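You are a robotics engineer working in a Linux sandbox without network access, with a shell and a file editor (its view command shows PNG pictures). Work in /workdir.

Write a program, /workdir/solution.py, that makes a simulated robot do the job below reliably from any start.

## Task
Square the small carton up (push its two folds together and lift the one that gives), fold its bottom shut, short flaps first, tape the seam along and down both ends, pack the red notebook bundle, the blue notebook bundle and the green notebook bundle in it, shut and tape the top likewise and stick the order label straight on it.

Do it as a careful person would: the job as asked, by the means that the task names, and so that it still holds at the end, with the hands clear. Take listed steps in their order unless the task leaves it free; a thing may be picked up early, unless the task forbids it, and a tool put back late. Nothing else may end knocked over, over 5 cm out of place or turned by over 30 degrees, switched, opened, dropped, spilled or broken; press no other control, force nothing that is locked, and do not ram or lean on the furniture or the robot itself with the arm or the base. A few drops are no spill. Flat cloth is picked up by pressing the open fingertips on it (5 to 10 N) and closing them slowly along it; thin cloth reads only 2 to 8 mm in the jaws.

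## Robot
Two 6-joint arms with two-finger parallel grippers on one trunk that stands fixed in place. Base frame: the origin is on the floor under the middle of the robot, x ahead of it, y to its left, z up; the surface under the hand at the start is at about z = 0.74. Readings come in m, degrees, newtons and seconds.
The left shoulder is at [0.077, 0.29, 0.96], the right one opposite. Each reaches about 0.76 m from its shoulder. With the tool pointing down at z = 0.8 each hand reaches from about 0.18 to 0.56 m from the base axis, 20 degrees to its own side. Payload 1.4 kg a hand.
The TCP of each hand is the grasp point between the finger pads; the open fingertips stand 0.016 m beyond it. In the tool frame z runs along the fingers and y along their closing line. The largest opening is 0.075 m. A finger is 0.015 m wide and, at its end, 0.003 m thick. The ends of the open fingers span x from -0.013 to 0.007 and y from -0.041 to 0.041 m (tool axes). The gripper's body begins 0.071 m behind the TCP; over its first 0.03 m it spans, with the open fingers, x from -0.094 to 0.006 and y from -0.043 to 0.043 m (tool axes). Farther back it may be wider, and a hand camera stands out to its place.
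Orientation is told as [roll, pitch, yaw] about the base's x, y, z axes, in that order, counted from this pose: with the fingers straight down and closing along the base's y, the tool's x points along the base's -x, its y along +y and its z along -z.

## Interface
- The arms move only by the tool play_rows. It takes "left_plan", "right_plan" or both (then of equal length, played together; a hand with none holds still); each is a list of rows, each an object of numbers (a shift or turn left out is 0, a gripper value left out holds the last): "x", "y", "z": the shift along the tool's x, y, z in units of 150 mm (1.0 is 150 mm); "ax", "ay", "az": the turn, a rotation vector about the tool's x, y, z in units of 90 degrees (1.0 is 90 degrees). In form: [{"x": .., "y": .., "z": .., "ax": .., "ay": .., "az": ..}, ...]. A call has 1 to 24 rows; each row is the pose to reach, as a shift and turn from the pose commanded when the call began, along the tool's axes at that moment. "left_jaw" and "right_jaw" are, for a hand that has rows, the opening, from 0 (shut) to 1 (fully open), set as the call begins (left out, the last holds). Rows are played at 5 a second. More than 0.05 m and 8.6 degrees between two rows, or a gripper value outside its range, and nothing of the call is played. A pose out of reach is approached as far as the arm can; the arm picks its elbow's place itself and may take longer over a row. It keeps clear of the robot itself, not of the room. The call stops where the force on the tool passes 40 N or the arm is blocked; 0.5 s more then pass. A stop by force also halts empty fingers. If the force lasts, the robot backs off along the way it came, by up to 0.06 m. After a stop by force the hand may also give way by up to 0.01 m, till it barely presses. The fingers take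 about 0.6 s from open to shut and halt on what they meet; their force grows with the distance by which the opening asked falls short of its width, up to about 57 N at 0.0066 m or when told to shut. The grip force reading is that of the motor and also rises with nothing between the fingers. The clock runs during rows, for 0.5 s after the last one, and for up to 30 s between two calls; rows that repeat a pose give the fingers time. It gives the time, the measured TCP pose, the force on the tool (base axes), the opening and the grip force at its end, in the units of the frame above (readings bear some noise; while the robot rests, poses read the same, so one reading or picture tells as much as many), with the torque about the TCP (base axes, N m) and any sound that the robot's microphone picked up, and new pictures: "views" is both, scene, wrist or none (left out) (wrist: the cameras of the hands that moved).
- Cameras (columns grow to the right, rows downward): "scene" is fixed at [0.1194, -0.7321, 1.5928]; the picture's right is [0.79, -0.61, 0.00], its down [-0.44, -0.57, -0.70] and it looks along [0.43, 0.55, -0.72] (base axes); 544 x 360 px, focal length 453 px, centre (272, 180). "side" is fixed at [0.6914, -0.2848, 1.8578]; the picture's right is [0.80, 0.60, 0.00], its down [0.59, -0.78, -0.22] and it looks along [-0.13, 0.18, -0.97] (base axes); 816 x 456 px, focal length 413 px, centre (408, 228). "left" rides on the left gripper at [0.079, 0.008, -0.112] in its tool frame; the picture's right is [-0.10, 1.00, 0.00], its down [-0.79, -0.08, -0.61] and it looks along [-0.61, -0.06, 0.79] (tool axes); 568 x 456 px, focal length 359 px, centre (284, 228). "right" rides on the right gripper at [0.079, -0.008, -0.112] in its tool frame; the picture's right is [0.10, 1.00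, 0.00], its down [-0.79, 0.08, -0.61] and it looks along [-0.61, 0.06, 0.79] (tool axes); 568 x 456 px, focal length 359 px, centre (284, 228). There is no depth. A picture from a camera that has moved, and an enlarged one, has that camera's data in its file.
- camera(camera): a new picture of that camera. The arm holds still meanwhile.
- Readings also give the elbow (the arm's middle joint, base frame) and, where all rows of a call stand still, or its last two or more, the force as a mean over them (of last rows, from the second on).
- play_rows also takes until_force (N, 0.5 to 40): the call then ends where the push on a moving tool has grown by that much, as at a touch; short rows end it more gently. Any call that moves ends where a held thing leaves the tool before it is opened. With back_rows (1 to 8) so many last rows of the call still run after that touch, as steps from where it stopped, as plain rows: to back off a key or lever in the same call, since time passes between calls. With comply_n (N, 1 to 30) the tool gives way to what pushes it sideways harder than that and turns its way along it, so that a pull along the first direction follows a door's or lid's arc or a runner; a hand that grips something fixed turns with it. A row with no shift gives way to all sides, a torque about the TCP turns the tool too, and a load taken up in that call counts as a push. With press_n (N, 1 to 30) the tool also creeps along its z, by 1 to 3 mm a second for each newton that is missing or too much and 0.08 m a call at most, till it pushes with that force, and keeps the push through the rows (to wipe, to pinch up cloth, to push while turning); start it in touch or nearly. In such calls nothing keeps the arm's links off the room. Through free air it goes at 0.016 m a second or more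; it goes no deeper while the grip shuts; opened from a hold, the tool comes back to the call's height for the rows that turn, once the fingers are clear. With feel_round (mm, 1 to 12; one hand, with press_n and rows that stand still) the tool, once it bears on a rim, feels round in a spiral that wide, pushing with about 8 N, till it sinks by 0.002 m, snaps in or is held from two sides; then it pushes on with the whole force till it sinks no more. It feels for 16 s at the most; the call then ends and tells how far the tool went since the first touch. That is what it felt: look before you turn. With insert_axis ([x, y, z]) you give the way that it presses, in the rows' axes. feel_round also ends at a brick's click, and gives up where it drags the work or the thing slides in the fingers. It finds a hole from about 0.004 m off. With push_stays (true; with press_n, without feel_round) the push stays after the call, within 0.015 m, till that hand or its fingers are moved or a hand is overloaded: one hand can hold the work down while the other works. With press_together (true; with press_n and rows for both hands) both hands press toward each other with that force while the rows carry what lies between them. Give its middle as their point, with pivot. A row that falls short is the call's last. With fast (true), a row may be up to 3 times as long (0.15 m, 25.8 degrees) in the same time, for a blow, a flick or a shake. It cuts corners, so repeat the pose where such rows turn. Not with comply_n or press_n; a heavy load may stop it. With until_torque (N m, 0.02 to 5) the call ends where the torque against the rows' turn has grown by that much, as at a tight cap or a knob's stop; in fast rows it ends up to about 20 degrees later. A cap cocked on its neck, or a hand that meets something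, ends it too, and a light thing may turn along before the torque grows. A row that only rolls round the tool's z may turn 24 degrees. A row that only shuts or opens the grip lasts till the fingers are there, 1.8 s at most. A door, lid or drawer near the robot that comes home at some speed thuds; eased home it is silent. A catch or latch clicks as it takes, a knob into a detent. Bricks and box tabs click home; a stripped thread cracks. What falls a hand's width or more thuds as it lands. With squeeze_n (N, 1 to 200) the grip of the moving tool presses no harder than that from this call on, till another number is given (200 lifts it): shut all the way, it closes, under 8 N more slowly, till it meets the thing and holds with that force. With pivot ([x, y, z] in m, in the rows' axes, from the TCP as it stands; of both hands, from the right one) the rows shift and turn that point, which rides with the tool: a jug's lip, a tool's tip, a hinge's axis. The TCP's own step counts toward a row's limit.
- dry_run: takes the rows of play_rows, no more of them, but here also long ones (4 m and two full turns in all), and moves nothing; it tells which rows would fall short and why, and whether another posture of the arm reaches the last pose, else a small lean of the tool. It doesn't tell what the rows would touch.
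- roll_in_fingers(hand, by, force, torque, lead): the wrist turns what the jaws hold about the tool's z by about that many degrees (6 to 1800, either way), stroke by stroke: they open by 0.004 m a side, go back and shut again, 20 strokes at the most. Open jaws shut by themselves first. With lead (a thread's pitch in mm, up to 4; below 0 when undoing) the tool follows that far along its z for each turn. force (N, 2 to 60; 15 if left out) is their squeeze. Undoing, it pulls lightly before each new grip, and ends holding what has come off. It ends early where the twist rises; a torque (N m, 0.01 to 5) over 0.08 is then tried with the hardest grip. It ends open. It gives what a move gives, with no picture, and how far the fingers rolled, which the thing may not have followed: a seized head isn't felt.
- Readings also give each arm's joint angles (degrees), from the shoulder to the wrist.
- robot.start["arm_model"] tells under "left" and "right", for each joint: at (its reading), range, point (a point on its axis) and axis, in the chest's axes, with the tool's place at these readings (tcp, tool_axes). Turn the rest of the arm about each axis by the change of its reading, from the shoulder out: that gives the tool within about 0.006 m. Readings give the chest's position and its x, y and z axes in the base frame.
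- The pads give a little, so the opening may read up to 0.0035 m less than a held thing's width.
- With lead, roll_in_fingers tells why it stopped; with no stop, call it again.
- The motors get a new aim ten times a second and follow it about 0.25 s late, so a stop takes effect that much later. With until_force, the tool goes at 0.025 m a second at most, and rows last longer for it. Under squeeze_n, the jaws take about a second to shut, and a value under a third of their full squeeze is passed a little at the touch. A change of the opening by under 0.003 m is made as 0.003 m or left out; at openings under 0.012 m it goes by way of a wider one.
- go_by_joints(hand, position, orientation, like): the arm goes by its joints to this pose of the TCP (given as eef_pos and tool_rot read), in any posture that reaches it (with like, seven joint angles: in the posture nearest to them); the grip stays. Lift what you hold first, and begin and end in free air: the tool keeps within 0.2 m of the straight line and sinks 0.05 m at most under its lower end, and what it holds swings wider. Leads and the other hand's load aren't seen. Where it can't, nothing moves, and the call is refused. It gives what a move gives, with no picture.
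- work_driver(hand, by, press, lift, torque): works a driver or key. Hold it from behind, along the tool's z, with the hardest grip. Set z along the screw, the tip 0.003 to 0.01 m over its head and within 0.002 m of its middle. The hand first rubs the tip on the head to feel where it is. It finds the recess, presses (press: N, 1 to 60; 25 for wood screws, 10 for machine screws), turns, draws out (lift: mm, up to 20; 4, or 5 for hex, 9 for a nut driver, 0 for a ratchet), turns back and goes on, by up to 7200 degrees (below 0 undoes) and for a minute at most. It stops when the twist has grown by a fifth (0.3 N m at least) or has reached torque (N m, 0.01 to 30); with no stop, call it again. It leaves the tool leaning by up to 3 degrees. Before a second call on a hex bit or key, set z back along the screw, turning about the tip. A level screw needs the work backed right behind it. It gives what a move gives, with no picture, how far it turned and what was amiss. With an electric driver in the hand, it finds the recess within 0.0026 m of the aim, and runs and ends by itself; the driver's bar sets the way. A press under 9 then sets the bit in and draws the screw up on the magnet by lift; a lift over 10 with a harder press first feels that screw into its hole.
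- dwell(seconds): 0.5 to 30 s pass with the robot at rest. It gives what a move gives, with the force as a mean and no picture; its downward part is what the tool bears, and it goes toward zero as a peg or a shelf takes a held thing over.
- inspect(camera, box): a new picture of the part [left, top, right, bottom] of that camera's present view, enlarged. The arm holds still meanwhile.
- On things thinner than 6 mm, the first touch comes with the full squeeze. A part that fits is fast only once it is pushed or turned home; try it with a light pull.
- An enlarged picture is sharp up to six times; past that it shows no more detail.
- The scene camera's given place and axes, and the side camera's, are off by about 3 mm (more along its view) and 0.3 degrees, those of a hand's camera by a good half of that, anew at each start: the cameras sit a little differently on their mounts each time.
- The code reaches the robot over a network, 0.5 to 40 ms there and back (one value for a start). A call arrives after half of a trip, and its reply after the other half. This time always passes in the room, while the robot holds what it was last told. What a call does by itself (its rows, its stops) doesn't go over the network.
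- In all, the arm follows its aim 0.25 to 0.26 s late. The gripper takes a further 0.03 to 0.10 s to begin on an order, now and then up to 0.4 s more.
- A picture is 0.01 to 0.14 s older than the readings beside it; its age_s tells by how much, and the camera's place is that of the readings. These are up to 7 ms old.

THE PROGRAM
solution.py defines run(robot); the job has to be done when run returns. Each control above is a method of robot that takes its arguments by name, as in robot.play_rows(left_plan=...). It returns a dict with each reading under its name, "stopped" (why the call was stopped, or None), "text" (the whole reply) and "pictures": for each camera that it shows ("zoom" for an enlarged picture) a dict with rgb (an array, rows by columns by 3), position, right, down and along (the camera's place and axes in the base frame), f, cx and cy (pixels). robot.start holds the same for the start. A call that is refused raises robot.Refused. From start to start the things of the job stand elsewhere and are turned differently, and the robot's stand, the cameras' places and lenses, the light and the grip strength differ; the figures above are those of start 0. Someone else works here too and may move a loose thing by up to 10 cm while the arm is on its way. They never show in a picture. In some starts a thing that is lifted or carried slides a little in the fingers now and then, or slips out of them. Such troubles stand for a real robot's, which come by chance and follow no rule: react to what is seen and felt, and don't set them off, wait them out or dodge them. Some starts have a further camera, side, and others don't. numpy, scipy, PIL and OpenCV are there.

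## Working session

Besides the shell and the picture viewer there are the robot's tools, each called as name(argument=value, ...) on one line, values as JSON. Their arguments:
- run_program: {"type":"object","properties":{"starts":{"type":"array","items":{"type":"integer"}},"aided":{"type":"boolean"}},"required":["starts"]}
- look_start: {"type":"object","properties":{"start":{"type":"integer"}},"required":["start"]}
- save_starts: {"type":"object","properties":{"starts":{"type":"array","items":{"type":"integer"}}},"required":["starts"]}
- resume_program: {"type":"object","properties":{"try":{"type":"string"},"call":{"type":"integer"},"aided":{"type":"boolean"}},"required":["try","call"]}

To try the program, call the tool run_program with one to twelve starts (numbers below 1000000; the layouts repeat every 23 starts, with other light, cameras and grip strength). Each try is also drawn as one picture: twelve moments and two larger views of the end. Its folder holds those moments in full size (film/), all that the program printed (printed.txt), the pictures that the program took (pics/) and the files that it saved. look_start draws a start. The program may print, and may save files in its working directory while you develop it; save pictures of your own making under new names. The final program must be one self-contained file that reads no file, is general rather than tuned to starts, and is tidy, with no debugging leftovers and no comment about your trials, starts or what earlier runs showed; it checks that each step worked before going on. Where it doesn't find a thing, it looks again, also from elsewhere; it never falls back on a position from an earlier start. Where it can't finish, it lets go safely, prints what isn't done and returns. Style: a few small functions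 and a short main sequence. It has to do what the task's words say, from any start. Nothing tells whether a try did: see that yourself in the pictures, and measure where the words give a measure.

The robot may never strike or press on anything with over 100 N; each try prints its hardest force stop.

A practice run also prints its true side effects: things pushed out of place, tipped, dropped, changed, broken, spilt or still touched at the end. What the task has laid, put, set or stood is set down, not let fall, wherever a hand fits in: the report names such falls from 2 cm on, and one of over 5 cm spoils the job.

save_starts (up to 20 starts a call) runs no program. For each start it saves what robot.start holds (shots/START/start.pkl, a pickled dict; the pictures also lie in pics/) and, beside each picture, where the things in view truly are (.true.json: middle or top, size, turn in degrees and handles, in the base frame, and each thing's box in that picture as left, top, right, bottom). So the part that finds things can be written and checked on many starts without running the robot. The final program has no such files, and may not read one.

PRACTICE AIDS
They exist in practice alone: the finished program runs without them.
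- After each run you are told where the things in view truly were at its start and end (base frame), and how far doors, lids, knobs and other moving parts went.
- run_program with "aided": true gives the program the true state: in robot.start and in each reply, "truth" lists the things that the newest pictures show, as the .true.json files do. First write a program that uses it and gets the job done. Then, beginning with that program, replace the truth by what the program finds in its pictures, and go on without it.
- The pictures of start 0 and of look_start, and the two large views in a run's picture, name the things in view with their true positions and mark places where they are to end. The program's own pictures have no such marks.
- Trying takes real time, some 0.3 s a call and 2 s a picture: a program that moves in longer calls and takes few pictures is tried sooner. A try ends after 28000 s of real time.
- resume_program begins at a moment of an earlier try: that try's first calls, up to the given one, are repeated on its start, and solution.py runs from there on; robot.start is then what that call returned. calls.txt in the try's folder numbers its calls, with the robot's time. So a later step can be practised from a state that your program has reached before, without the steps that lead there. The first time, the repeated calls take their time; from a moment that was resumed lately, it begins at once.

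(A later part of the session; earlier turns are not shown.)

View /tmp/m0.png

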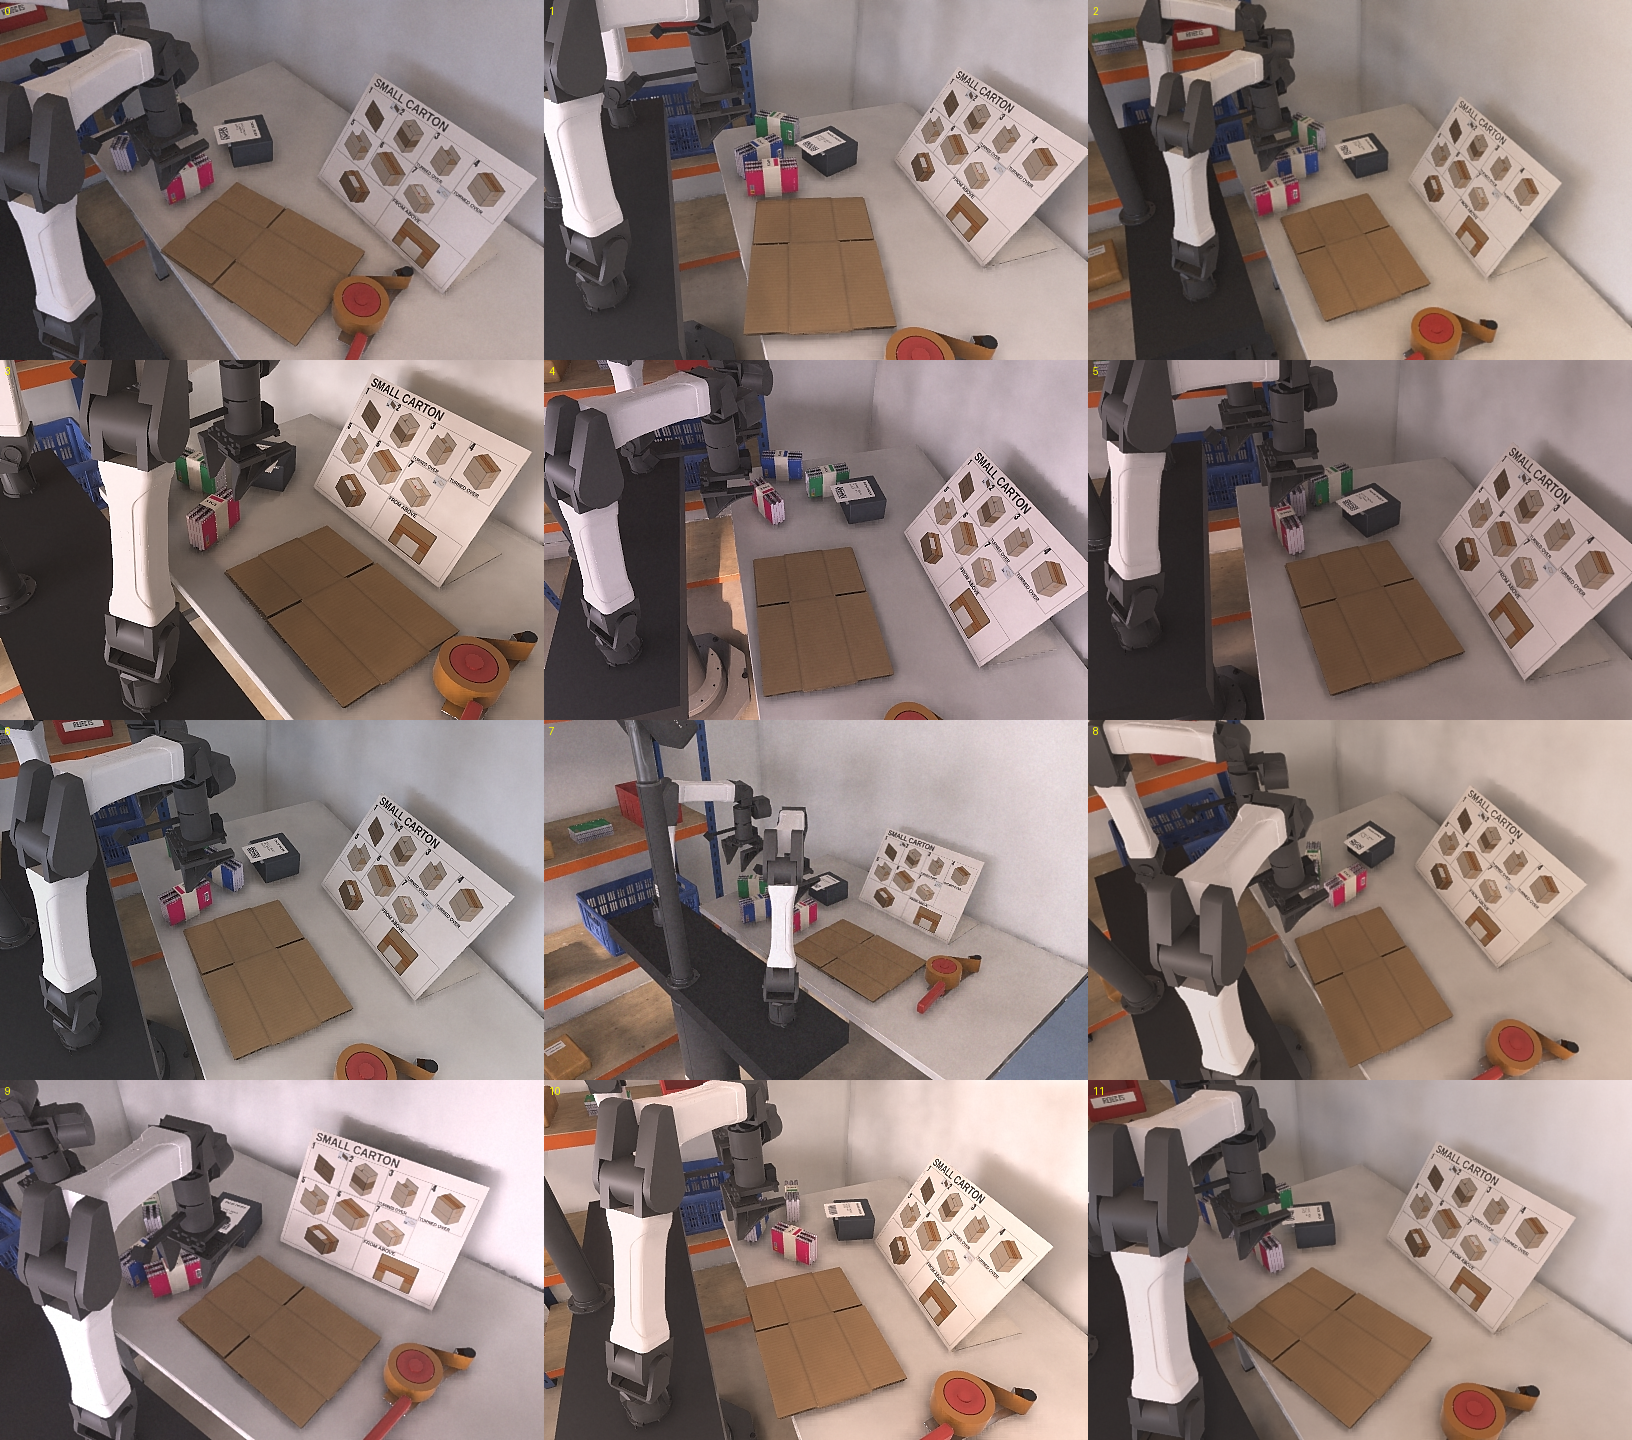

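View /tmp/m12.png

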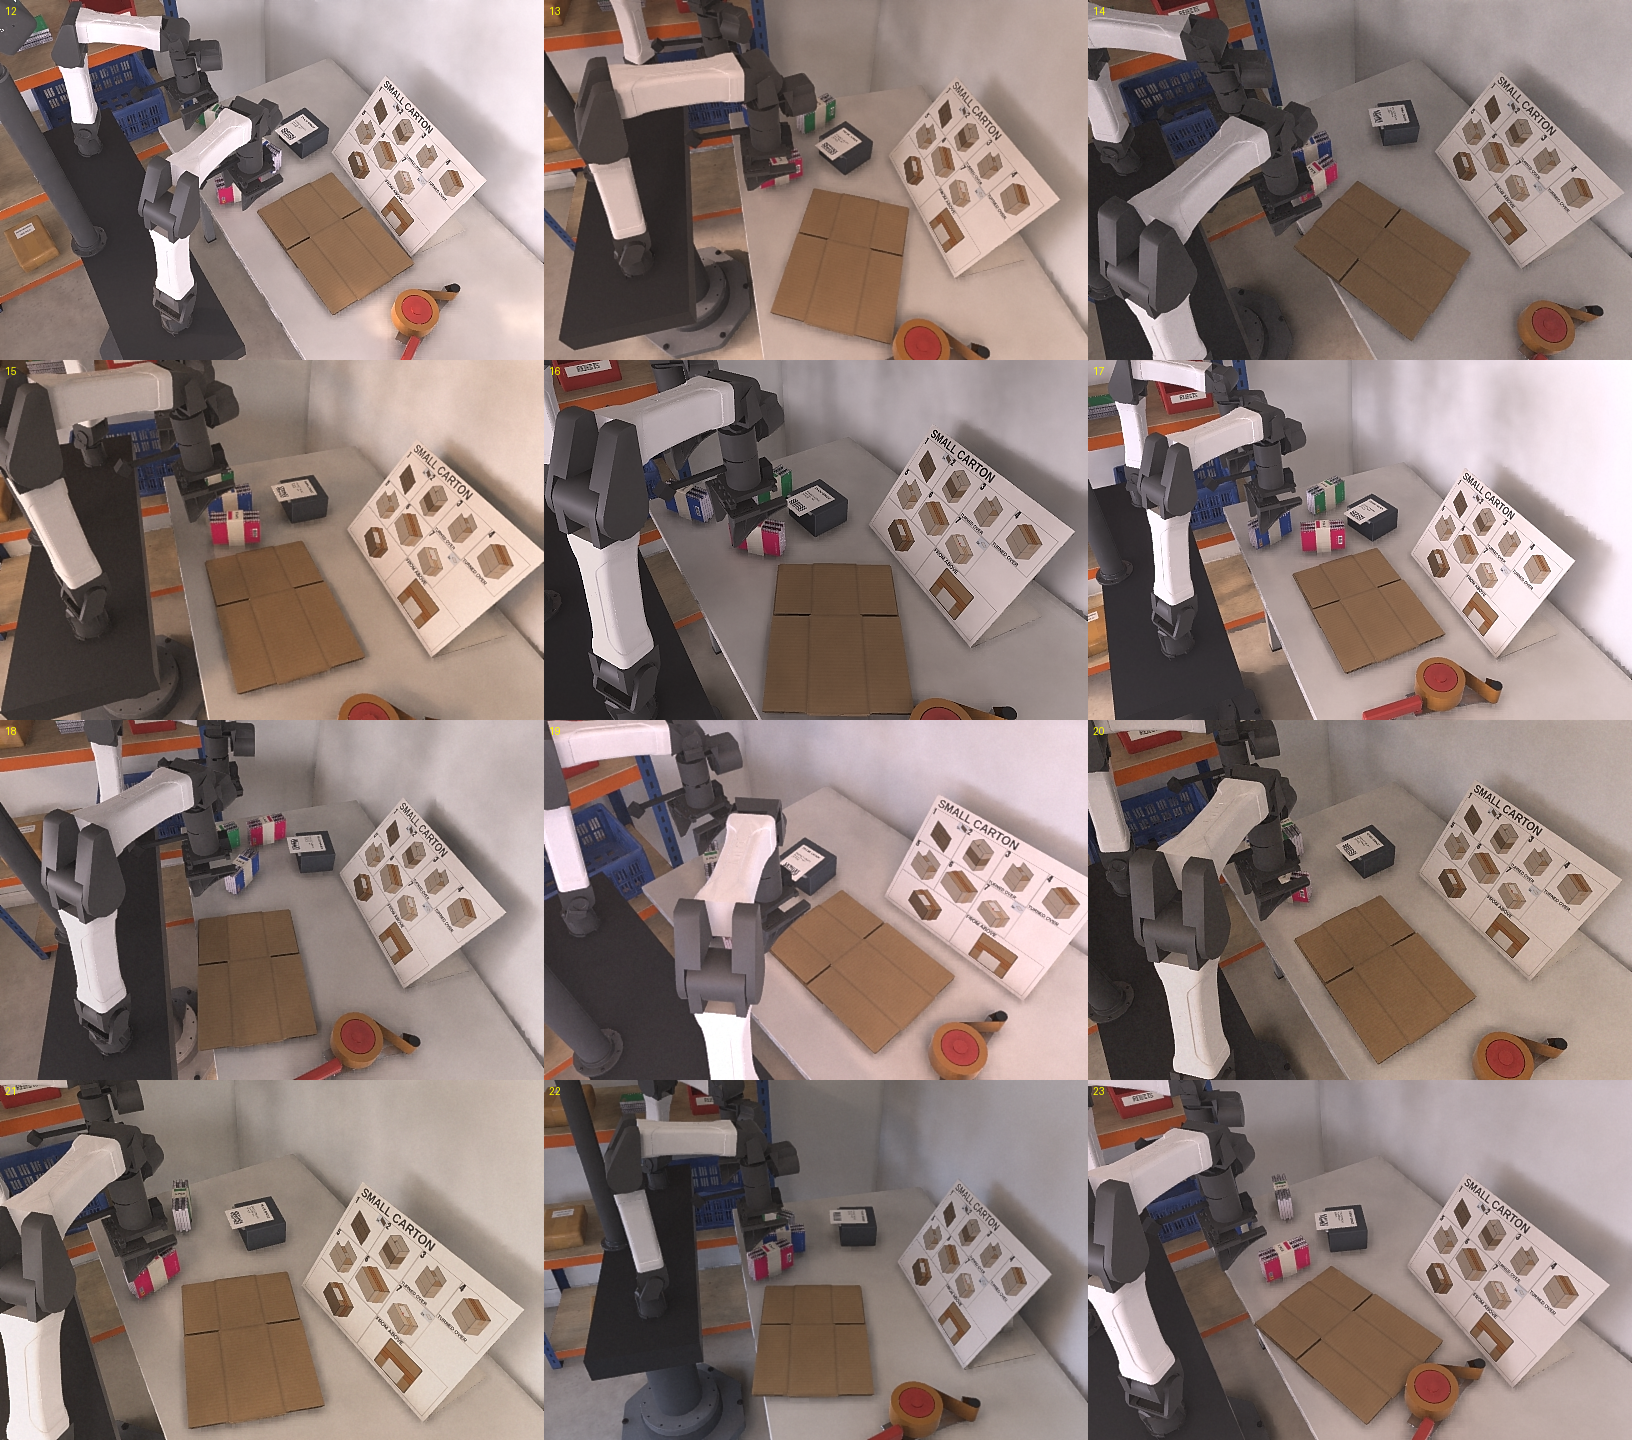

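```bash
cd /workdir; cat > /tmp/a.py <<'E'
from PIL import Image, ImageDraw
im=Image.new('RGB',(408*4,228*6))
for j in range(24):
    p=Image.open(f'shots/{j}/pics/000_side.png').resize((408,228)); ImageDraw.Draw(p).text((5,5),str(j),fill=(255,255,0))
    im.paste(p,(408*(j%4),228*(j//4)))
im.save(f'/tmp/ms.png')
E
python3 /tmp/a.py
cat > solution.py <<'E'
import json
from PIL import Image
def run(robot):
    for t in robot.start.get('truth',[]): print(t)
    print([m for m in dir(robot) if not m.startswith('_')])
    for n,(c,b) in enumerate([('scene',[285,40,500,235]),('scene',[340,240,490,360]),('scene',[170,160,390,360]),('scene',[300,50,400,150]),('scene',[390,70,490,170]),('scene',[290,110,400,200]),('scene',[360,130,460,230])]):
        r=robot.inspect(camera=c,box=b)
        print(r['text'])
E
```

```text
(no output)
```

run_program(starts=[9], aided=true)

```text
start 9: the program ran to its end; ended at 0 s after 7 calls; force stops 0; side effects: none; picture: runs/003_start9/film.png
truly, at the start (base frame, m): small carton middle [0.466, -0.25, 0.742], turned -96.0 degrees; notebook bundle middle [0.414, -0.061, 0.786], turned 62.0 degrees; small carton inside top [0.416, -0.245, 0.823], turned -96.0 degrees; notebook bundle middle [0.405, 0.032, 0.786], turned -90.0 degrees; notebook bundle middle [0.529, 0.142, 0.786], turned 141.0 degrees; order label middle [0.619, -0.046, 0.815], turned -78.0 degrees; small carton left bottom flap middle [0.377, -0.211, 0.748], turned to 0.0 degrees (shut 90.0, open 0.0); small carton front bottom flap middle [0.37, -0.241, 0.742], turned to 0.0 degrees (shut 90.0, open 0.0); small carton left wall middle [0.469, -0.22, 0.748], turned to 2.0 degrees (shut 90.0, open 0.0); small carton back bottom flap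 middle [0.354, -0.4, 0.751], turned to 0.0 degrees (shut 90.0, open 0.0); small carton back wall middle [0.45, -0.409, 0.751], turned to 178.0 degrees (shut 90.0, open 0.0); small carton left top flap middle [0.561, -0.229, 0.748], turned to 0.0 degrees (shut 90.0, open 0.0); small carton front top flap middle [0.562, -0.259, 0.742], turned to 0.0 degrees (shut 90.0, open 0.0); small carton back top flap middle [0.546, -0.418, 0.751], turned to 0.0 degrees (shut 90.0, open 0.0); label feeder middle [0.644, -0.041, 0.777], turned -78.0 degrees
truly, at the end (base frame, m): small carton middle [0.466, -0.25, 0.742], turned -96.0 degrees; notebook bundle middle [0.414, -0.061, 0.786], turned 62.0 degrees; small carton inside top [0.416, -0.245, 0.823], turned -96.0 degrees; notebook bundle middle [0.405, 0.032, 0.786], turned -90.0 degrees; notebook bundle middle [0.529, 0.142, 0.786], turned 141.0 degrees; order label middle [0.619, -0.046, 0.815], turned -78.0 degrees; small carton left bottom flap middle [0.377, -0.211, 0.748], turned to 0.0 degrees (shut 90.0, open 0.0); small carton front bottom flap middle [0.37, -0.241, 0.742], turned to 0.0 degrees (shut 90.0, open 0.0); small carton left wall middle [0.469, -0.22, 0.748], turned to 2.0 degrees (shut 90.0, open 0.0); small carton back bottom flap middle [0.354, -0.4, 0.751], turned to 0.0 degrees (shut 90.0, open 0.0); small carton back wall middle [0.45, -0.409, 0.751], turned to 178.0 degrees (shut 90.0, open 0.0); small carton left top flap middle [0.561, -0.229, 0.748], turned to 0.0 degrees (shut 90.0, open 0.0); small carton front top flap middle [0.562, -0.259, 0.742], turned to 0.0 degrees (shut 90.0, open 0.0); small carton back top flap middle [0.546, -0.418, 0.751], turned to 0.0 degrees (shut 90.0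, open 0.0); label feeder middle [0.644, -0.041, 0.777], turned -78.0 degrees
truly, parts that move: small carton left bottom flap turns from 90 (shut) to 0 (open) degrees: 0 at the start, 0 to 0 on the way, 0 at the end; small carton front bottom flap turns from 90 (shut) to 0 (open) degrees: 0 at the start, 0 to 0 on the way, 0 at the end; small carton left wall turns from 90 (shut) to 0 (open) degrees: 2 at the start, 2 to 2 on the way, 2 at the end; small carton back bottom flap turns from 90 (shut) to 0 (open) degrees: 0 at the start, 0 to 0 on the way, 0 at the end; small carton back wall turns from 90 (shut) to 0 (open) degrees: 178 at the start, 178 to 178 on the way, 178 at the end; small carton left top flap turns from 90 (shut) to 0 (open) degrees: 0 at the start, 0 to 0 on the way, 0 at the end; small carton front top flap turns from 90 (shut) to 0 (open) degrees: 0 at the start, 0 to 0 on the way, 0 at the end; small carton back top flap turns from 90 (shut) to 0 (open) degrees: 0 at the start, 0 to 0 on the way, 0 at the end
{'name': 'notebook bundle', 'centre': [0.529, 0.142, 0.786], 'size': [0.044, 0.127, 0.093], 'yaw': 141.0, 'tilt': 0, 'foot_top_z': [0.74, 0.833]}
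{'name': 'order label', 'centre': [0.619, -0.046, 0.815], 'size': [0.076, 0.114, 0.0], 'yaw': -78.0, 'tilt': 0, 'foot_top_z': [0.814, 0.816]}
{'name': 'small carton left bottom flap', 'centre': [0.377, -0.211, 0.748], 'handles': [[0.342, -0.234, 0.749]], 'moves': 'turns', 'axis': [-0.1, -0.99, 0.03], 'pivot': [0.417, -0.215, 0.748], 'now': 0.0, 'shut_open': [90.0, 0.0]}
{'name': 'small carton front bottom flap', 'centre': [0.37, -0.241, 0.742], 'handles': [[0.341, -0.202, 0.742]], 'moves': 'turns', 'axis': [0.1, 1.0, 0.0], 'pivot': [0.41, -0.245, 0.742], 'now': 0.0, 'shut_open': [90.0, 0.0]}
{'name': 'small carton left wall', 'centre': [0.469, -0.22, 0.748], 'moves': 'turns', 'axis': [-1.0, 0.1, 0.0], 'pivot': [0.461, -0.3, 0.749], 'now': 2.0, 'shut_open': [90.0, 0.0]}
{'name': 'small carton back bottom flap', 'centre': [0.354, -0.4, 0.751], 'handles': [[0.319, -0.432, 0.751]], 'moves': 'turns', 'axis': [-0.1, -1.0, 0.0], 'pivot': [0.395, -0.404, 0.751], 'now': 0.0, 'shut_open': [90.0, 0.0]}
{'name': 'small carton back wall', 'centre': [0.45, -0.409, 0.751], 'moves': 'turns', 'axis': [-1.0, 0.1, 0.0], 'pivot': [0.44, -0.519, 0.749], 'now': 178.0, 'shut_open': [90.0, 0.0]}
{'name': 'small carton left top flap', 'centre': [0.561, -0.229, 0.748], 'handles': [[0.593, -0.232, 0.748]], 'moves': 'turns', 'axis': [0.1, 0.99, -0.03], 'pivot': [0.52, -0.225, 0.748], 'now': 0.0, 'shut_open': [90.0, 0.0]}
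{'name': 'small carton front top flap', 'centre': [0.562, -0.259, 0.742], 'handles': [[0.594, -0.262, 0.742]], 'moves': 'turns', 'axis': [-0.1, -1.0, 0.0], 'pivot': [0.521, -0.255, 0.742], 'now': 0.0, 'shut_open': [90.0, 0.0]}
{'name': 'small carton back top flap', 'centre': [0.546, -0.418, 0.751], 'handles': [[0.578, -0.421, 0.751]], 'moves': 'turns', 'axis': [0.1, 1.0, 0.0], 'pivot': [0.506, -0.414, 0.751], 'now': 0.0, 'shut_open': [90.0, 0.0]}
{'name': 'label feeder', 'centre': [0.644, -0.041, 0.777], 'size': [0.12, 0.118, 0.075], 'yaw': -78.0, 'tilt': 0, 'foot_top_z': [0.74, 0.815]}
['Refused', 'start']
1.85 times; it has an f, cx and cy of its own
3.00 times; it has an f, cx and cy of its own
1.80 times; it has an f, cx and cy of its own
3.60 times; it has an f, cx and cy of its own
3.60 times; it has an f, cx and cy of its own
4.00 times; it has an f, cx and cy of its own
3.60 times; it has an f, cx and cy of its own
```

View /tmp/ms.png

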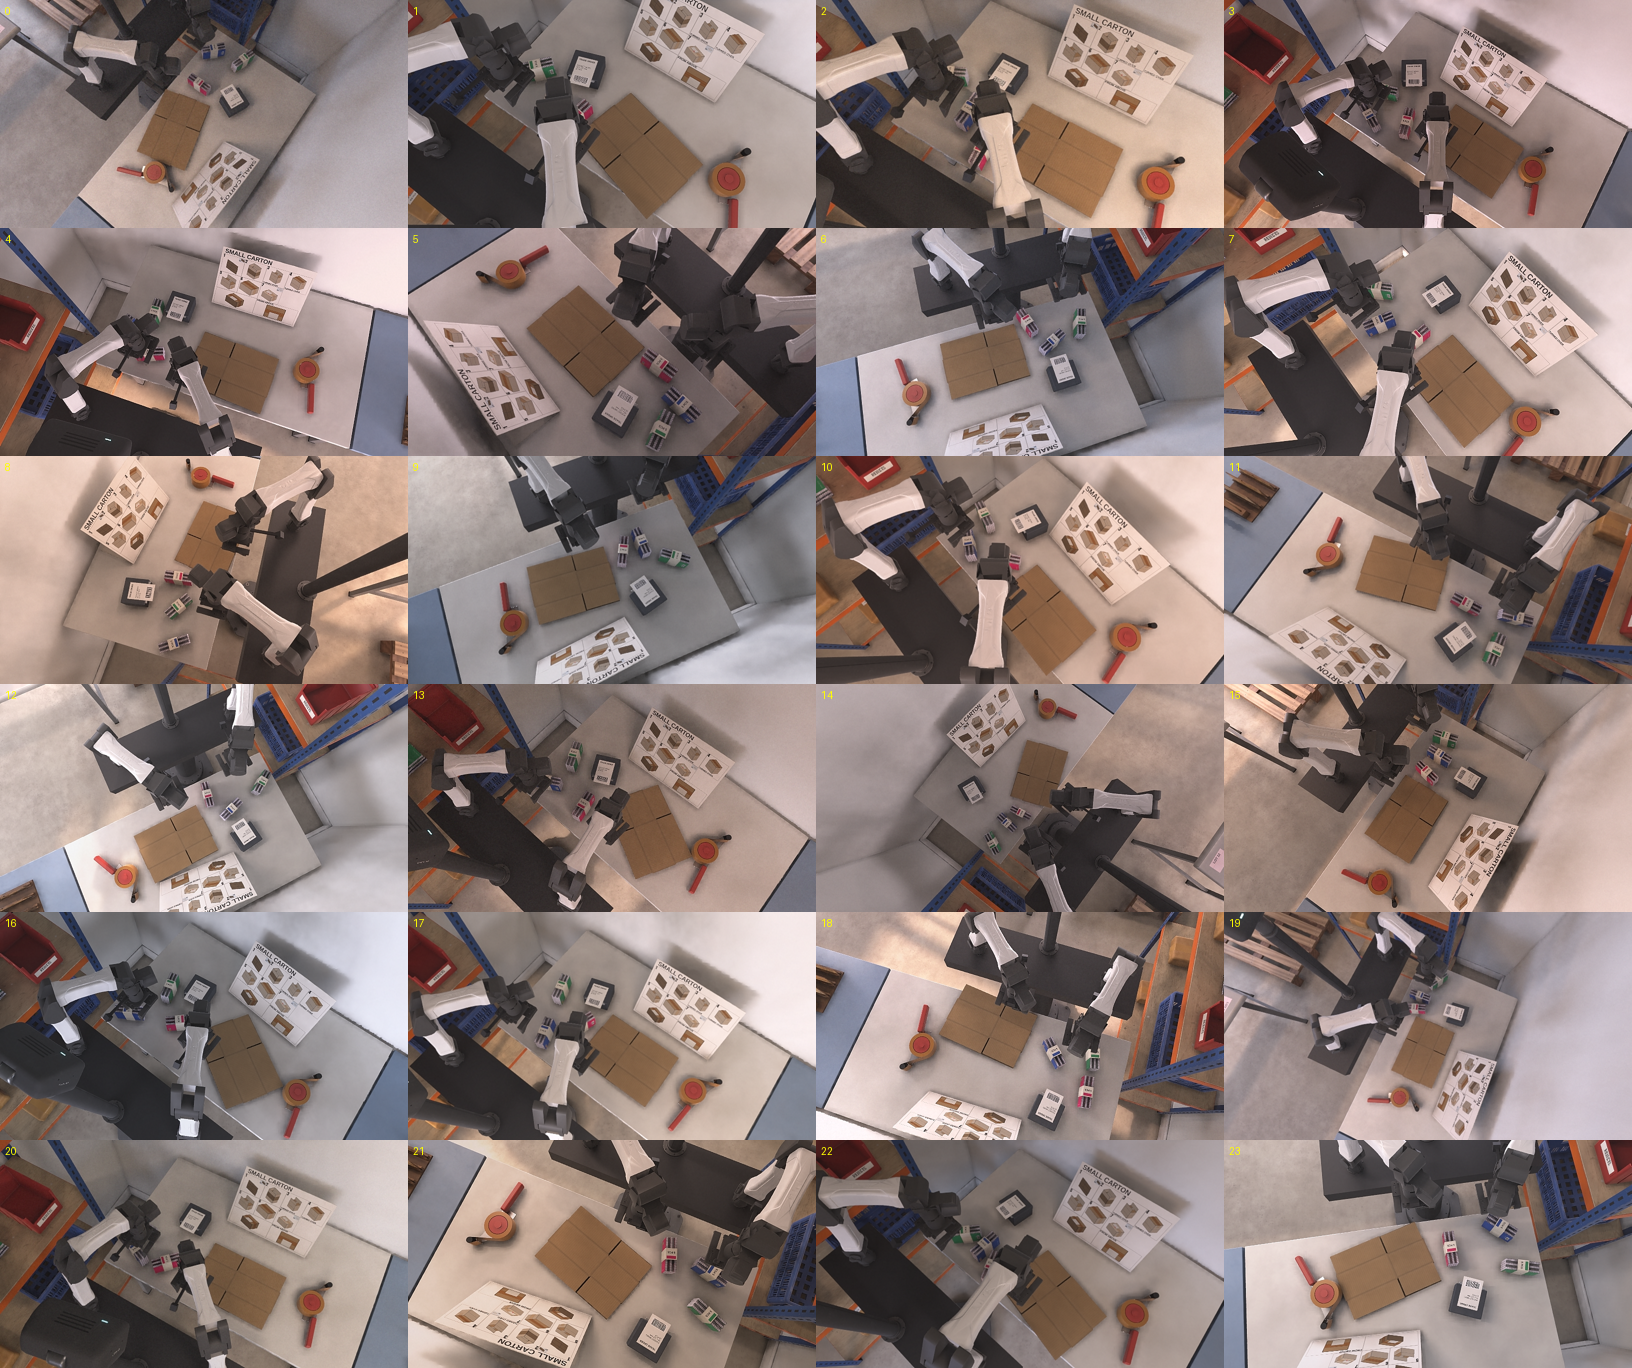

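```bash
cd /workdir; ls -R runs; cat runs/003_start9/calls.txt; head -c 1500 runs/003_start9/printed.txt; cat > /workdir/mont.py <<'E'
import sys
from PIL import Image, ImageDraw
# usage: mont.py out cols width files...
out,cols,w=sys.argv[1],int(sys.argv[2]),int(sys.argv[3]); fs=sys.argv[4:]
ims=[Image.open(f).convert('RGB') for f in fs]
ims=[i.resize((w,int(i.height*w/i.width)),Image.LANCZOS) for i in ims]
rows=[ims[i:i+cols] for i in range(0,len(ims),cols)]
H=sum(max(i.height for i in r) for r in rows)
m=Image.new('RGB',(w*cols,H)); y=0;k=0
for r in rows:
    for j,i in enumerate(r):
        ImageDraw.Draw(i).text((3,3),fs[k].split('/')[-1],fill=(255,255,0)); k+=1
        m.paste(i,(j*w,y))
    y+=max(i.height for i in r)
m.save(out)
E
python3 mont.py /tmp/m.png 3 544 runs/003_start9/pics/*zoom*.png
```

```text
runs:
003_start9

runs/003_start9:
calls.txt
film
film.png
pics
printed.txt
solution.py

runs/003_start9/film:
00_0s.png
01_0s.png
02_0s.png
03_0s.png
04_0s.png
05_0s.png
06_0s.png
07_0s.png
08_0s.png
09_0s.png
10_0s.png
11_0s.png

runs/003_start9/pics:
000_left.json
000_left.png
000_right.json
000_right.png
000_scene.json
000_scene.png
000_side.json
000_side.png
001_zoom.json
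001_zoom.png
002_zoom.json
002_zoom.png
003_zoom.json
003_zoom.png
004_zoom.json
004_zoom.png
005_zoom.json
005_zoom.png
006_zoom.json
006_zoom.png
007_zoom.json
007_zoom.png
1 0.1 s inspect
2 0.1 s inspect
3 0.1 s inspect
4 0.2 s inspect
5 0.2 s inspect
6 0.2 s inspect
7 0.2 s inspect
{'name': 'small carton', 'centre': [0.466, -0.25, 0.742], 'size': [0.22, 0.111, 0.004], 'yaw': -96.0, 'tilt': 0, 'foot_top_z': [0.74, 0.743]}
{'name': 'notebook bundle', 'centre': [0.414, -0.061, 0.786], 'size': [0.044, 0.127, 0.093], 'yaw': 62.0, 'tilt': 0, 'foot_top_z': [0.74, 0.833]}
{'name': 'small carton inside', 'top': [0.416, -0.245, 0.823], 'size': [0.208, 0.148], 'yaw': -96.0}
{'name': 'notebook bundle', 'centre': [0.405, 0.032, 0.786], 'size': [0.044, 0.127, 0.093], 'yaw': -90.0, 'tilt': 0, 'foot_top_z': [0.74, 0.833]}
{'name': 'notebook bundle', 'centre': [0.529, 0.142, 0.786], 'size': [0.044, 0.127, 0.093], 'yaw': 141.0, 'tilt': 0, 'foot_top_z': [0.74, 0.833]}
{'name': 'order label', 'centre': [0.619, -0.046, 0.815], 'size': [0.076, 0.114, 0.0], 'yaw': -78.0, 'tilt': 0, 'foot_top_z': [0.814, 0.816]}
{'name': 'small carton left bottom flap', 'centre': [0.377, -0.211, 0.748], 'handles': [[0.342, -0.234, 0.749]], 'moves': 'turns', 'axis': [-0.1, -0.99, 0.03], 'pivot': [0.417, -0.215, 0.748], 'now': 0.0, 'shut_open': [90.0, 0.0]}
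{'name': 'small carton front bottom flap', 'centre': [0.37, -0.241, 0.742], 'handles': [[0.341, -0.202, 0.742]], 'moves': 'turns', 'axis': [0.1, 1.0, 0.0], 'pivot': [0.41, -0.245, 0.742], 'now': 0.0, 'shut_open': [90.0, 0.0]}
{'name': 'small carton left wall', 'centre': [0.469, -0.22, 0.748], 'moves': 'turns', 'axis': [-1.0, 0.1, 0.0], 'pivot': [0.461, -0.3, 0.749], 'now': 2.0, 'shut_open': [90.0, 0.0]}
{'name': 'small carton back bottom flap
```

View /tmp/m.png

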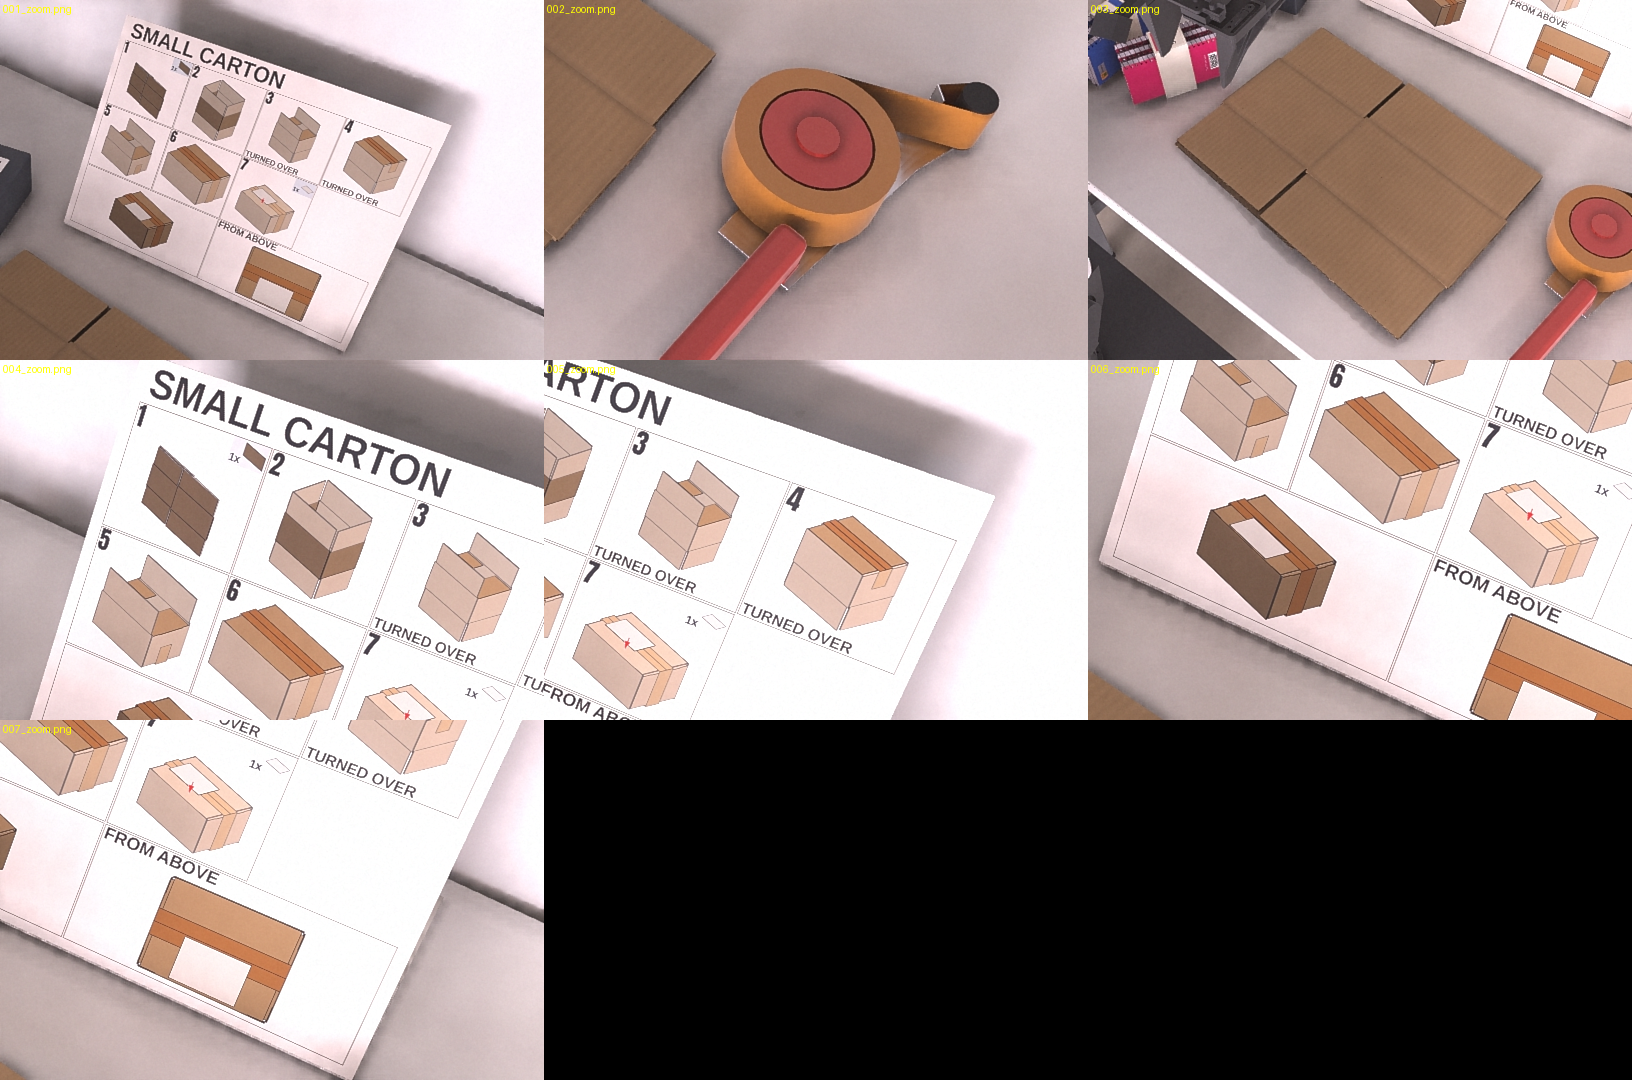

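```bash
mkdir -p /workdir/dev; cd /workdir; cat > dev/base.py <<'E'
import numpy as np, cv2, json, time
from scipy.spatial.transform import Rotation as Rot
np.set_printoptions(precision=4, suppress=True, linewidth=160)
DOWN = np.diag([-1.0, 1.0, -1.0])
def rpy(r, p, y): return Rot.from_euler('xyz', [r, p, y], degrees=True).as_matrix() @ DOWN
def to_rpy(R): return Rot.from_matrix(R @ DOWN.T).as_euler('xyz', degrees=True)
def row(p0, R0, p, R):
    d = R0.T @ (np.asarray(p) - p0) / 0.15
    a = Rot.from_matrix(R0.T @ R).as_rotvec(degrees=True) / 90
    return dict(zip(('x', 'y', 'z', 'ax', 'ay', 'az'), map(float, (*d, *a))))
E
cat dev/base.py - > solution.py <<'E'
def run(robot):
    s=robot.start
    p0=np.array(s['right_eef_pos']); R0=rpy(*s['right_tool_rot'])
    r=robot.dry_run(right_plan=[row(p0,R0,[0.9,-0.3,0.9],R0)]); print({k:v for k,v in r.items()})
    r=robot.dry_run(right_plan=[row(p0,R0,[0.4,-0.3,0.9],R0)]); print({k:v for k,v in r.items()})
    r=robot.dry_run(right_plan=[row(p0,R0,[0.3,0.13,1.0],R0)]); print({k:v for k,v in r.items()})
    t=time.time()
    r=robot.go_by_joints(hand='right',position=[0.36,-0.62,0.93],orientation=[0,0,-20]); print(r['text'],time.time()-t)
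    r=robot.camera(camera='right'); print(r.keys(), r['text'],time.time()-t)
    r=robot.go_by_joints(hand='right',position=[0.47,-0.62,0.86],orientation=[0,-20,-45]); print(r['text'],time.time()-t)
    r=robot.camera(camera='right'); print(r.keys(), r['text'],time.time()-t)
    r=robot.play_rows(right_plan=[{'z':-0.1},{'z':-0.2}],views='wrist'); print(r.keys(), r['text'],time.time()-t)
    print([x['name'] for x in r['truth']])
    r=robot.play_rows(right_plan=[{'z':-0.1},{'z':-0.2}]); print(r.keys(), time.time()-t)
    r=robot.go_by_joints(hand='right',position=[0.3,-0.3,1.0],orientation=[0,0,0]); print(r['text'],time.time()-t)
    r=robot.inspect(camera='side',box=[130,245,290,405])
    r=robot.inspect(camera='side',box=[160,340,240,405])
    r=robot.inspect(camera='scene',box=[420,255,485,305])
    print([x['name'] for x in r['truth']])
E
```

```text
(no output)
```

run_program(starts=[9], aided=true)

```text
start 9: the program ran to its end; ended at 6 s after 13 calls; force stops 0; side effects: none; picture: runs/004_start9/film.png
truly, at the start (base frame, m): small carton middle [0.466, -0.25, 0.742], turned -96.0 degrees; notebook bundle middle [0.414, -0.061, 0.786], turned 62.0 degrees; small carton inside top [0.416, -0.245, 0.823], turned -96.0 degrees; notebook bundle middle [0.405, 0.032, 0.786], turned -90.0 degrees; notebook bundle middle [0.529, 0.142, 0.786], turned 141.0 degrees; order label middle [0.619, -0.046, 0.815], turned -78.0 degrees; small carton left bottom flap middle [0.377, -0.211, 0.748], turned to 0.0 degrees (shut 90.0, open 0.0); small carton front bottom flap middle [0.37, -0.241, 0.742], turned to 0.0 degrees (shut 90.0, open 0.0); small carton left wall middle [0.469, -0.22, 0.748], turned to 2.0 degrees (shut 90.0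, open 0.0); small carton back bottom flap middle [0.354, -0.4, 0.751], turned to 0.0 degrees (shut 90.0, open 0.0); small carton back wall middle [0.45, -0.409, 0.751], turned to 178.0 degrees (shut 90.0, open 0.0); small carton left top flap middle [0.561, -0.229, 0.748], turned to 0.0 degrees (shut 90.0, open 0.0); small carton front top flap middle [0.562, -0.259, 0.742], turned to 0.0 degrees (shut 90.0, open 0.0); small carton back top flap middle [0.546, -0.418, 0.751], turned to 0.0 degrees (shut 90.0, open 0.0); label feeder middle [0.644, -0.041, 0.777], turned -78.0 degrees
truly, at the end (base frame, m): small carton middle [0.466, -0.25, 0.742], turned -96.0 degrees; notebook bundle middle [0.414, -0.061, 0.786], turned 62.0 degrees; small carton inside top [0.416, -0.245, 0.823], turned -96.0 degrees; notebook bundle middle [0.405, 0.032, 0.786], turned -90.0 degrees; notebook bundle middle [0.529, 0.142, 0.786], turned 141.0 degrees; order label middle [0.619, -0.046, 0.815], turned -78.0 degrees; small carton back bottom flap middle [0.354, -0.4, 0.751], turned to 0.0 degrees (shut 90.0, open 0.0); small carton front bottom flap middle [0.37, -0.241, 0.742], turned to 0.0 degrees (shut 90.0, open 0.0); small carton left bottom flap middle [0.377, -0.211, 0.748], turned to 0.0 degrees (shut 90.0, open 0.0); small carton back wall middle [0.45, -0.409, 0.751], turned to 178.0 degrees (shut 90.0, open 0.0); small carton left wall middle [0.469, -0.22, 0.748], turned to 2.0 degrees (shut 90.0, open 0.0); small carton back top flap middle [0.546, -0.418, 0.751], turned to 0.0 degrees (shut 90.0, open 0.0); small carton left top flap middle [0.561, -0.229, 0.748], turned to 0.0 degrees (shut 90.0, open 0.0); small carton front top flap middle [0.562, -0.259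, 0.742], turned to 0.0 degrees (shut 90.0, open 0.0)
truly, parts that move: small carton left bottom flap turns from 90 (shut) to 0 (open) degrees: 0 at the start, 0 to 0 on the way, 0 at the end; small carton front bottom flap turns from 90 (shut) to 0 (open) degrees: 0 at the start, 0 to 0 on the way, 0 at the end; small carton left wall turns from 90 (shut) to 0 (open) degrees: 2 at the start, 2 to 2 on the way, 2 at the end; small carton back bottom flap turns from 90 (shut) to 0 (open) degrees: 0 at the start, 0 to 0 on the way, 0 at the end; small carton back wall turns from 90 (shut) to 0 (open) degrees: 178 at the start, 178 to 178 on the way, 178 at the end; small carton left top flap turns from 90 (shut) to 0 (open) degrees: 0 at the start, 0 to 0 on the way, 0 at the end; small carton front top flap turns from 90 (shut) to 0 (open) degrees: 0 at the start, 0 to 0 on the way, 0 at the end; small carton back top flap turns from 90 (shut) to 0 (open) degrees: 0 at the start, 0 to 0 on the way, 0 at the end
ft_grasp_force: 0.1
left_joint angles: [42.2, 13.2, 0.0, 85.0, 81.7, 89.5, 42.0]
left_elbow: [0.1192, 0.246, 1.2169]
right_eef_pos: [0.4641, -0.6152, 0.8826]
right_tool_rot: [0.1, -19.8, -44.7]
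right_force: [8.6, -5.2, 0.7]
right_wrist_torque: [0.02, -0.06, 0.04]
right_width: 0.075
right_grasp_force: 0.1
right_joint angles: [-37.8, 49.4, 0.0, 56.3, 54.6, 92.2, 6.5]
right_elbow: [0.2341, -0.4351, 1.132]
right joints allow a turn about the tool's z of: [110.0, -130.0]
chest position: [0.0, 0.0001, 0.9601]
chest axes: [[1.0, 0.0, 0.0], [0.0, 1.0, 0.0], [0.0, 0.0, 1.0]] 2.9057087898254395
['small carton', 'notebook bundle', 'small carton inside', 'notebook bundle', 'notebook bundle', 'order label', 'red tape gun', 'small carton right top flap', 'small carton back wall', 'small carton back top flap', 'small carton back bottom flap', 'small carton front top flap', 'small carton left bottom flap', 'small carton front bottom flap', 'leaflet', 'small carton left wall']
dict_keys(['stopped', 'text', 'time', 'left_eef_pos', 'left_tool_rot', 'left_force', 'left_wrist_torque', 'left_width', 'left_grasp_force', 'left_joint angles', 'left_elbow', 'right_eef_pos', 'right_tool_rot', 'right_force', 'right_wrist_torque', 'right_width', 'right_grasp_force', 'right_joint angles', 'right_elbow', "right joints allow a turn about the tool's z of", 'chest position', 'chest axes', 'truth', 'pictures']) 3.380720853805542
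time: 5.6
left_eef_pos: [0.261, 0.0762, 1.0015]
left_tool_rot: [-0.5, 0.2, -0.2]
left_force: [1.2, -0.6, 0.2]
left_wrist_torque: [0.02, 0.02, 0.03]
left_width: 0.075
left_grasp_force: 0.1
left_joint angles: [42.2, 13.1, 0.0, 85.0, 81.7, 89.5, 42.0]
left_elbow: [0.1192, 0.246, 1.2169]
right_eef_pos: [0.3022, -0.3004, 0.9987]
right_tool_rot: [0.0, 0.3, -0.7]
right_force: [5.2, -0.8, 1.5]
right_wrist_torque: [0.0, 0.0, -0.03]
right_width: 0.075
right_grasp_force: 0.1
right_joint angles: [-0.2, 3.5, 0.0, 96.8, 80.0, 90.0, 0.6]
right_elbow: [0.0958, -0.3001, 1.2239]
chest position: [0.0, 0.0001, 0.9601]
chest axes: [[1.0, -0.0001, 0.0], [0.0001, 1.0, 0.0], [0.0, 0.0, 1.0]] 4.0368475914001465
['small carton', 'notebook bundle', 'small carton inside', 'notebook bundle', 'notebook bundle', 'order label', 'small carton back bottom flap', 'small carton front bottom flap', 'small carton left bottom flap', 'small carton back wall', 'small carton left wall', 'small carton back top flap', 'small carton left top flap', 'small carton front top flap', 'small carton right top flap']
```

```bash
cd /workdir; head -3 runs/004_start9/printed.txt | cut -c1-900; grep -n "right_eef\|right_tool" runs/004_start9/printed.txt | cut -c1-100 | grep -v dict; python3 mont.py /tmp/m.png 3 544 runs/004_start9/pics/00[1-9]*.png runs/004_start9/pics/01*.png 2>/dev/null || python3 mont.py /tmp/m.png 3 544 runs/004_start9/pics/00[1-9]*.png
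```

```text
{'stopped': None, 'text': 'right hand would fall short: row 1 (row 1: joint 4 at its end (1 is at the shoulder); short by 0.464 m and 0.0 degrees; no clear posture reaches the last pose from here)', 'right hand would fall short': 'row 1 (row 1: joint 4 at its end (1 is at the shoulder); short by 0.464 m and 0.0 degrees; no clear posture reaches the last pose from here)', 'truth': [{'name': 'small carton', 'centre': [0.466, -0.25, 0.742], 'size': [0.22, 0.111, 0.004], 'yaw': -96.0, 'tilt': 0, 'foot_top_z': [0.74, 0.743]}, {'name': 'notebook bundle', 'centre': [0.414, -0.061, 0.786], 'size': [0.044, 0.127, 0.093], 'yaw': 62.0, 'tilt': 0, 'foot_top_z': [0.74, 0.833]}, {'name': 'small carton inside', 'top': [0.416, -0.245, 0.823], 'size': [0.208, 0.148], 'yaw': -96.0}, {'name': 'notebook bundle', 'centre': [0.405, 0.032, 0.786], 'size': [0.044, 0.127, 0.093], 'yaw': -90.0, 'tilt': 0, 'foot_t
{'stopped': None, 'text': 'every row is in reach', 'every row is in reach': '', 'truth': [{'name': 'small carton', 'centre': [0.466, -0.25, 0.742], 'size': [0.22, 0.111, 0.004], 'yaw': -96.0, 'tilt': 0, 'foot_top_z': [0.74, 0.743]}, {'name': 'notebook bundle', 'centre': [0.414, -0.061, 0.786], 'size': [0.044, 0.127, 0.093], 'yaw': 62.0, 'tilt': 0, 'foot_top_z': [0.74, 0.833]}, {'name': 'small carton inside', 'top': [0.416, -0.245, 0.823], 'size': [0.208, 0.148], 'yaw': -96.0}, {'name': 'notebook bundle', 'centre': [0.405, 0.032, 0.786], 'size': [0.044, 0.127, 0.093], 'yaw': -90.0, 'tilt': 0, 'foot_top_z': [0.74, 0.833]}, {'name': 'notebook bundle', 'centre': [0.529, 0.142, 0.786], 'size': [0.044, 0.127, 0.093], 'yaw': 141.0, 'tilt': 0, 'foot_top_z': [0.74, 0.833]}, {'name': 'order label', 'centre': [0.619, -0.046, 0.815], 'size': [0.076, 0.114, 0.0], 'yaw': -78.0, 'tilt': 0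, 'foot_top_z'
{'stopped': None, 'text': 'right hand would fall short: row 1 (row 1: the arm would meet the other arm; short by 0.176 m and 0.0 degrees; no clear posture reaches the last pose from here)', 'right hand would fall short': 'row 1 (row 1: the arm would meet the other arm; short by 0.176 m and 0.0 degrees; no clear posture reaches the last pose from here)', 'truth': [{'name': 'small carton', 'centre': [0.466, -0.25, 0.742], 'size': [0.22, 0.111, 0.004], 'yaw': -96.0, 'tilt': 0, 'foot_top_z': [0.74, 0.743]}, {'name': 'notebook bundle', 'centre': [0.414, -0.061, 0.786], 'size': [0.044, 0.127, 0.093], 'yaw': 62.0, 'tilt': 0, 'foot_top_z': [0.74, 0.833]}, {'name': 'small carton inside', 'top': [0.416, -0.245, 0.823], 'size': [0.208, 0.148], 'yaw': -96.0}, {'name': 'notebook bundle', 'centre': [0.405, 0.032, 0.786], 'size': [0.044, 0.127, 0.093], 'yaw': -90.0, 'tilt': 0, 'foot_top_z': [0.74, 0.83
13:right_eef_pos: [0.3621, -0.6253, 0.933]
14:right_tool_rot: [-0.8, -2.2, -20.5]
33:right_eef_pos: [0.4692, -0.6212, 0.8616]
34:right_tool_rot: [0.1, -19.9, -44.7]
53:right_eef_pos: [0.4641, -0.6152, 0.8826]
54:right_tool_rot: [0.1, -19.8, -44.7]
75:right_eef_pos: [0.3022, -0.3004, 0.9987]
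76:right_tool_rot: [0.0, 0.3, -0.7]
```

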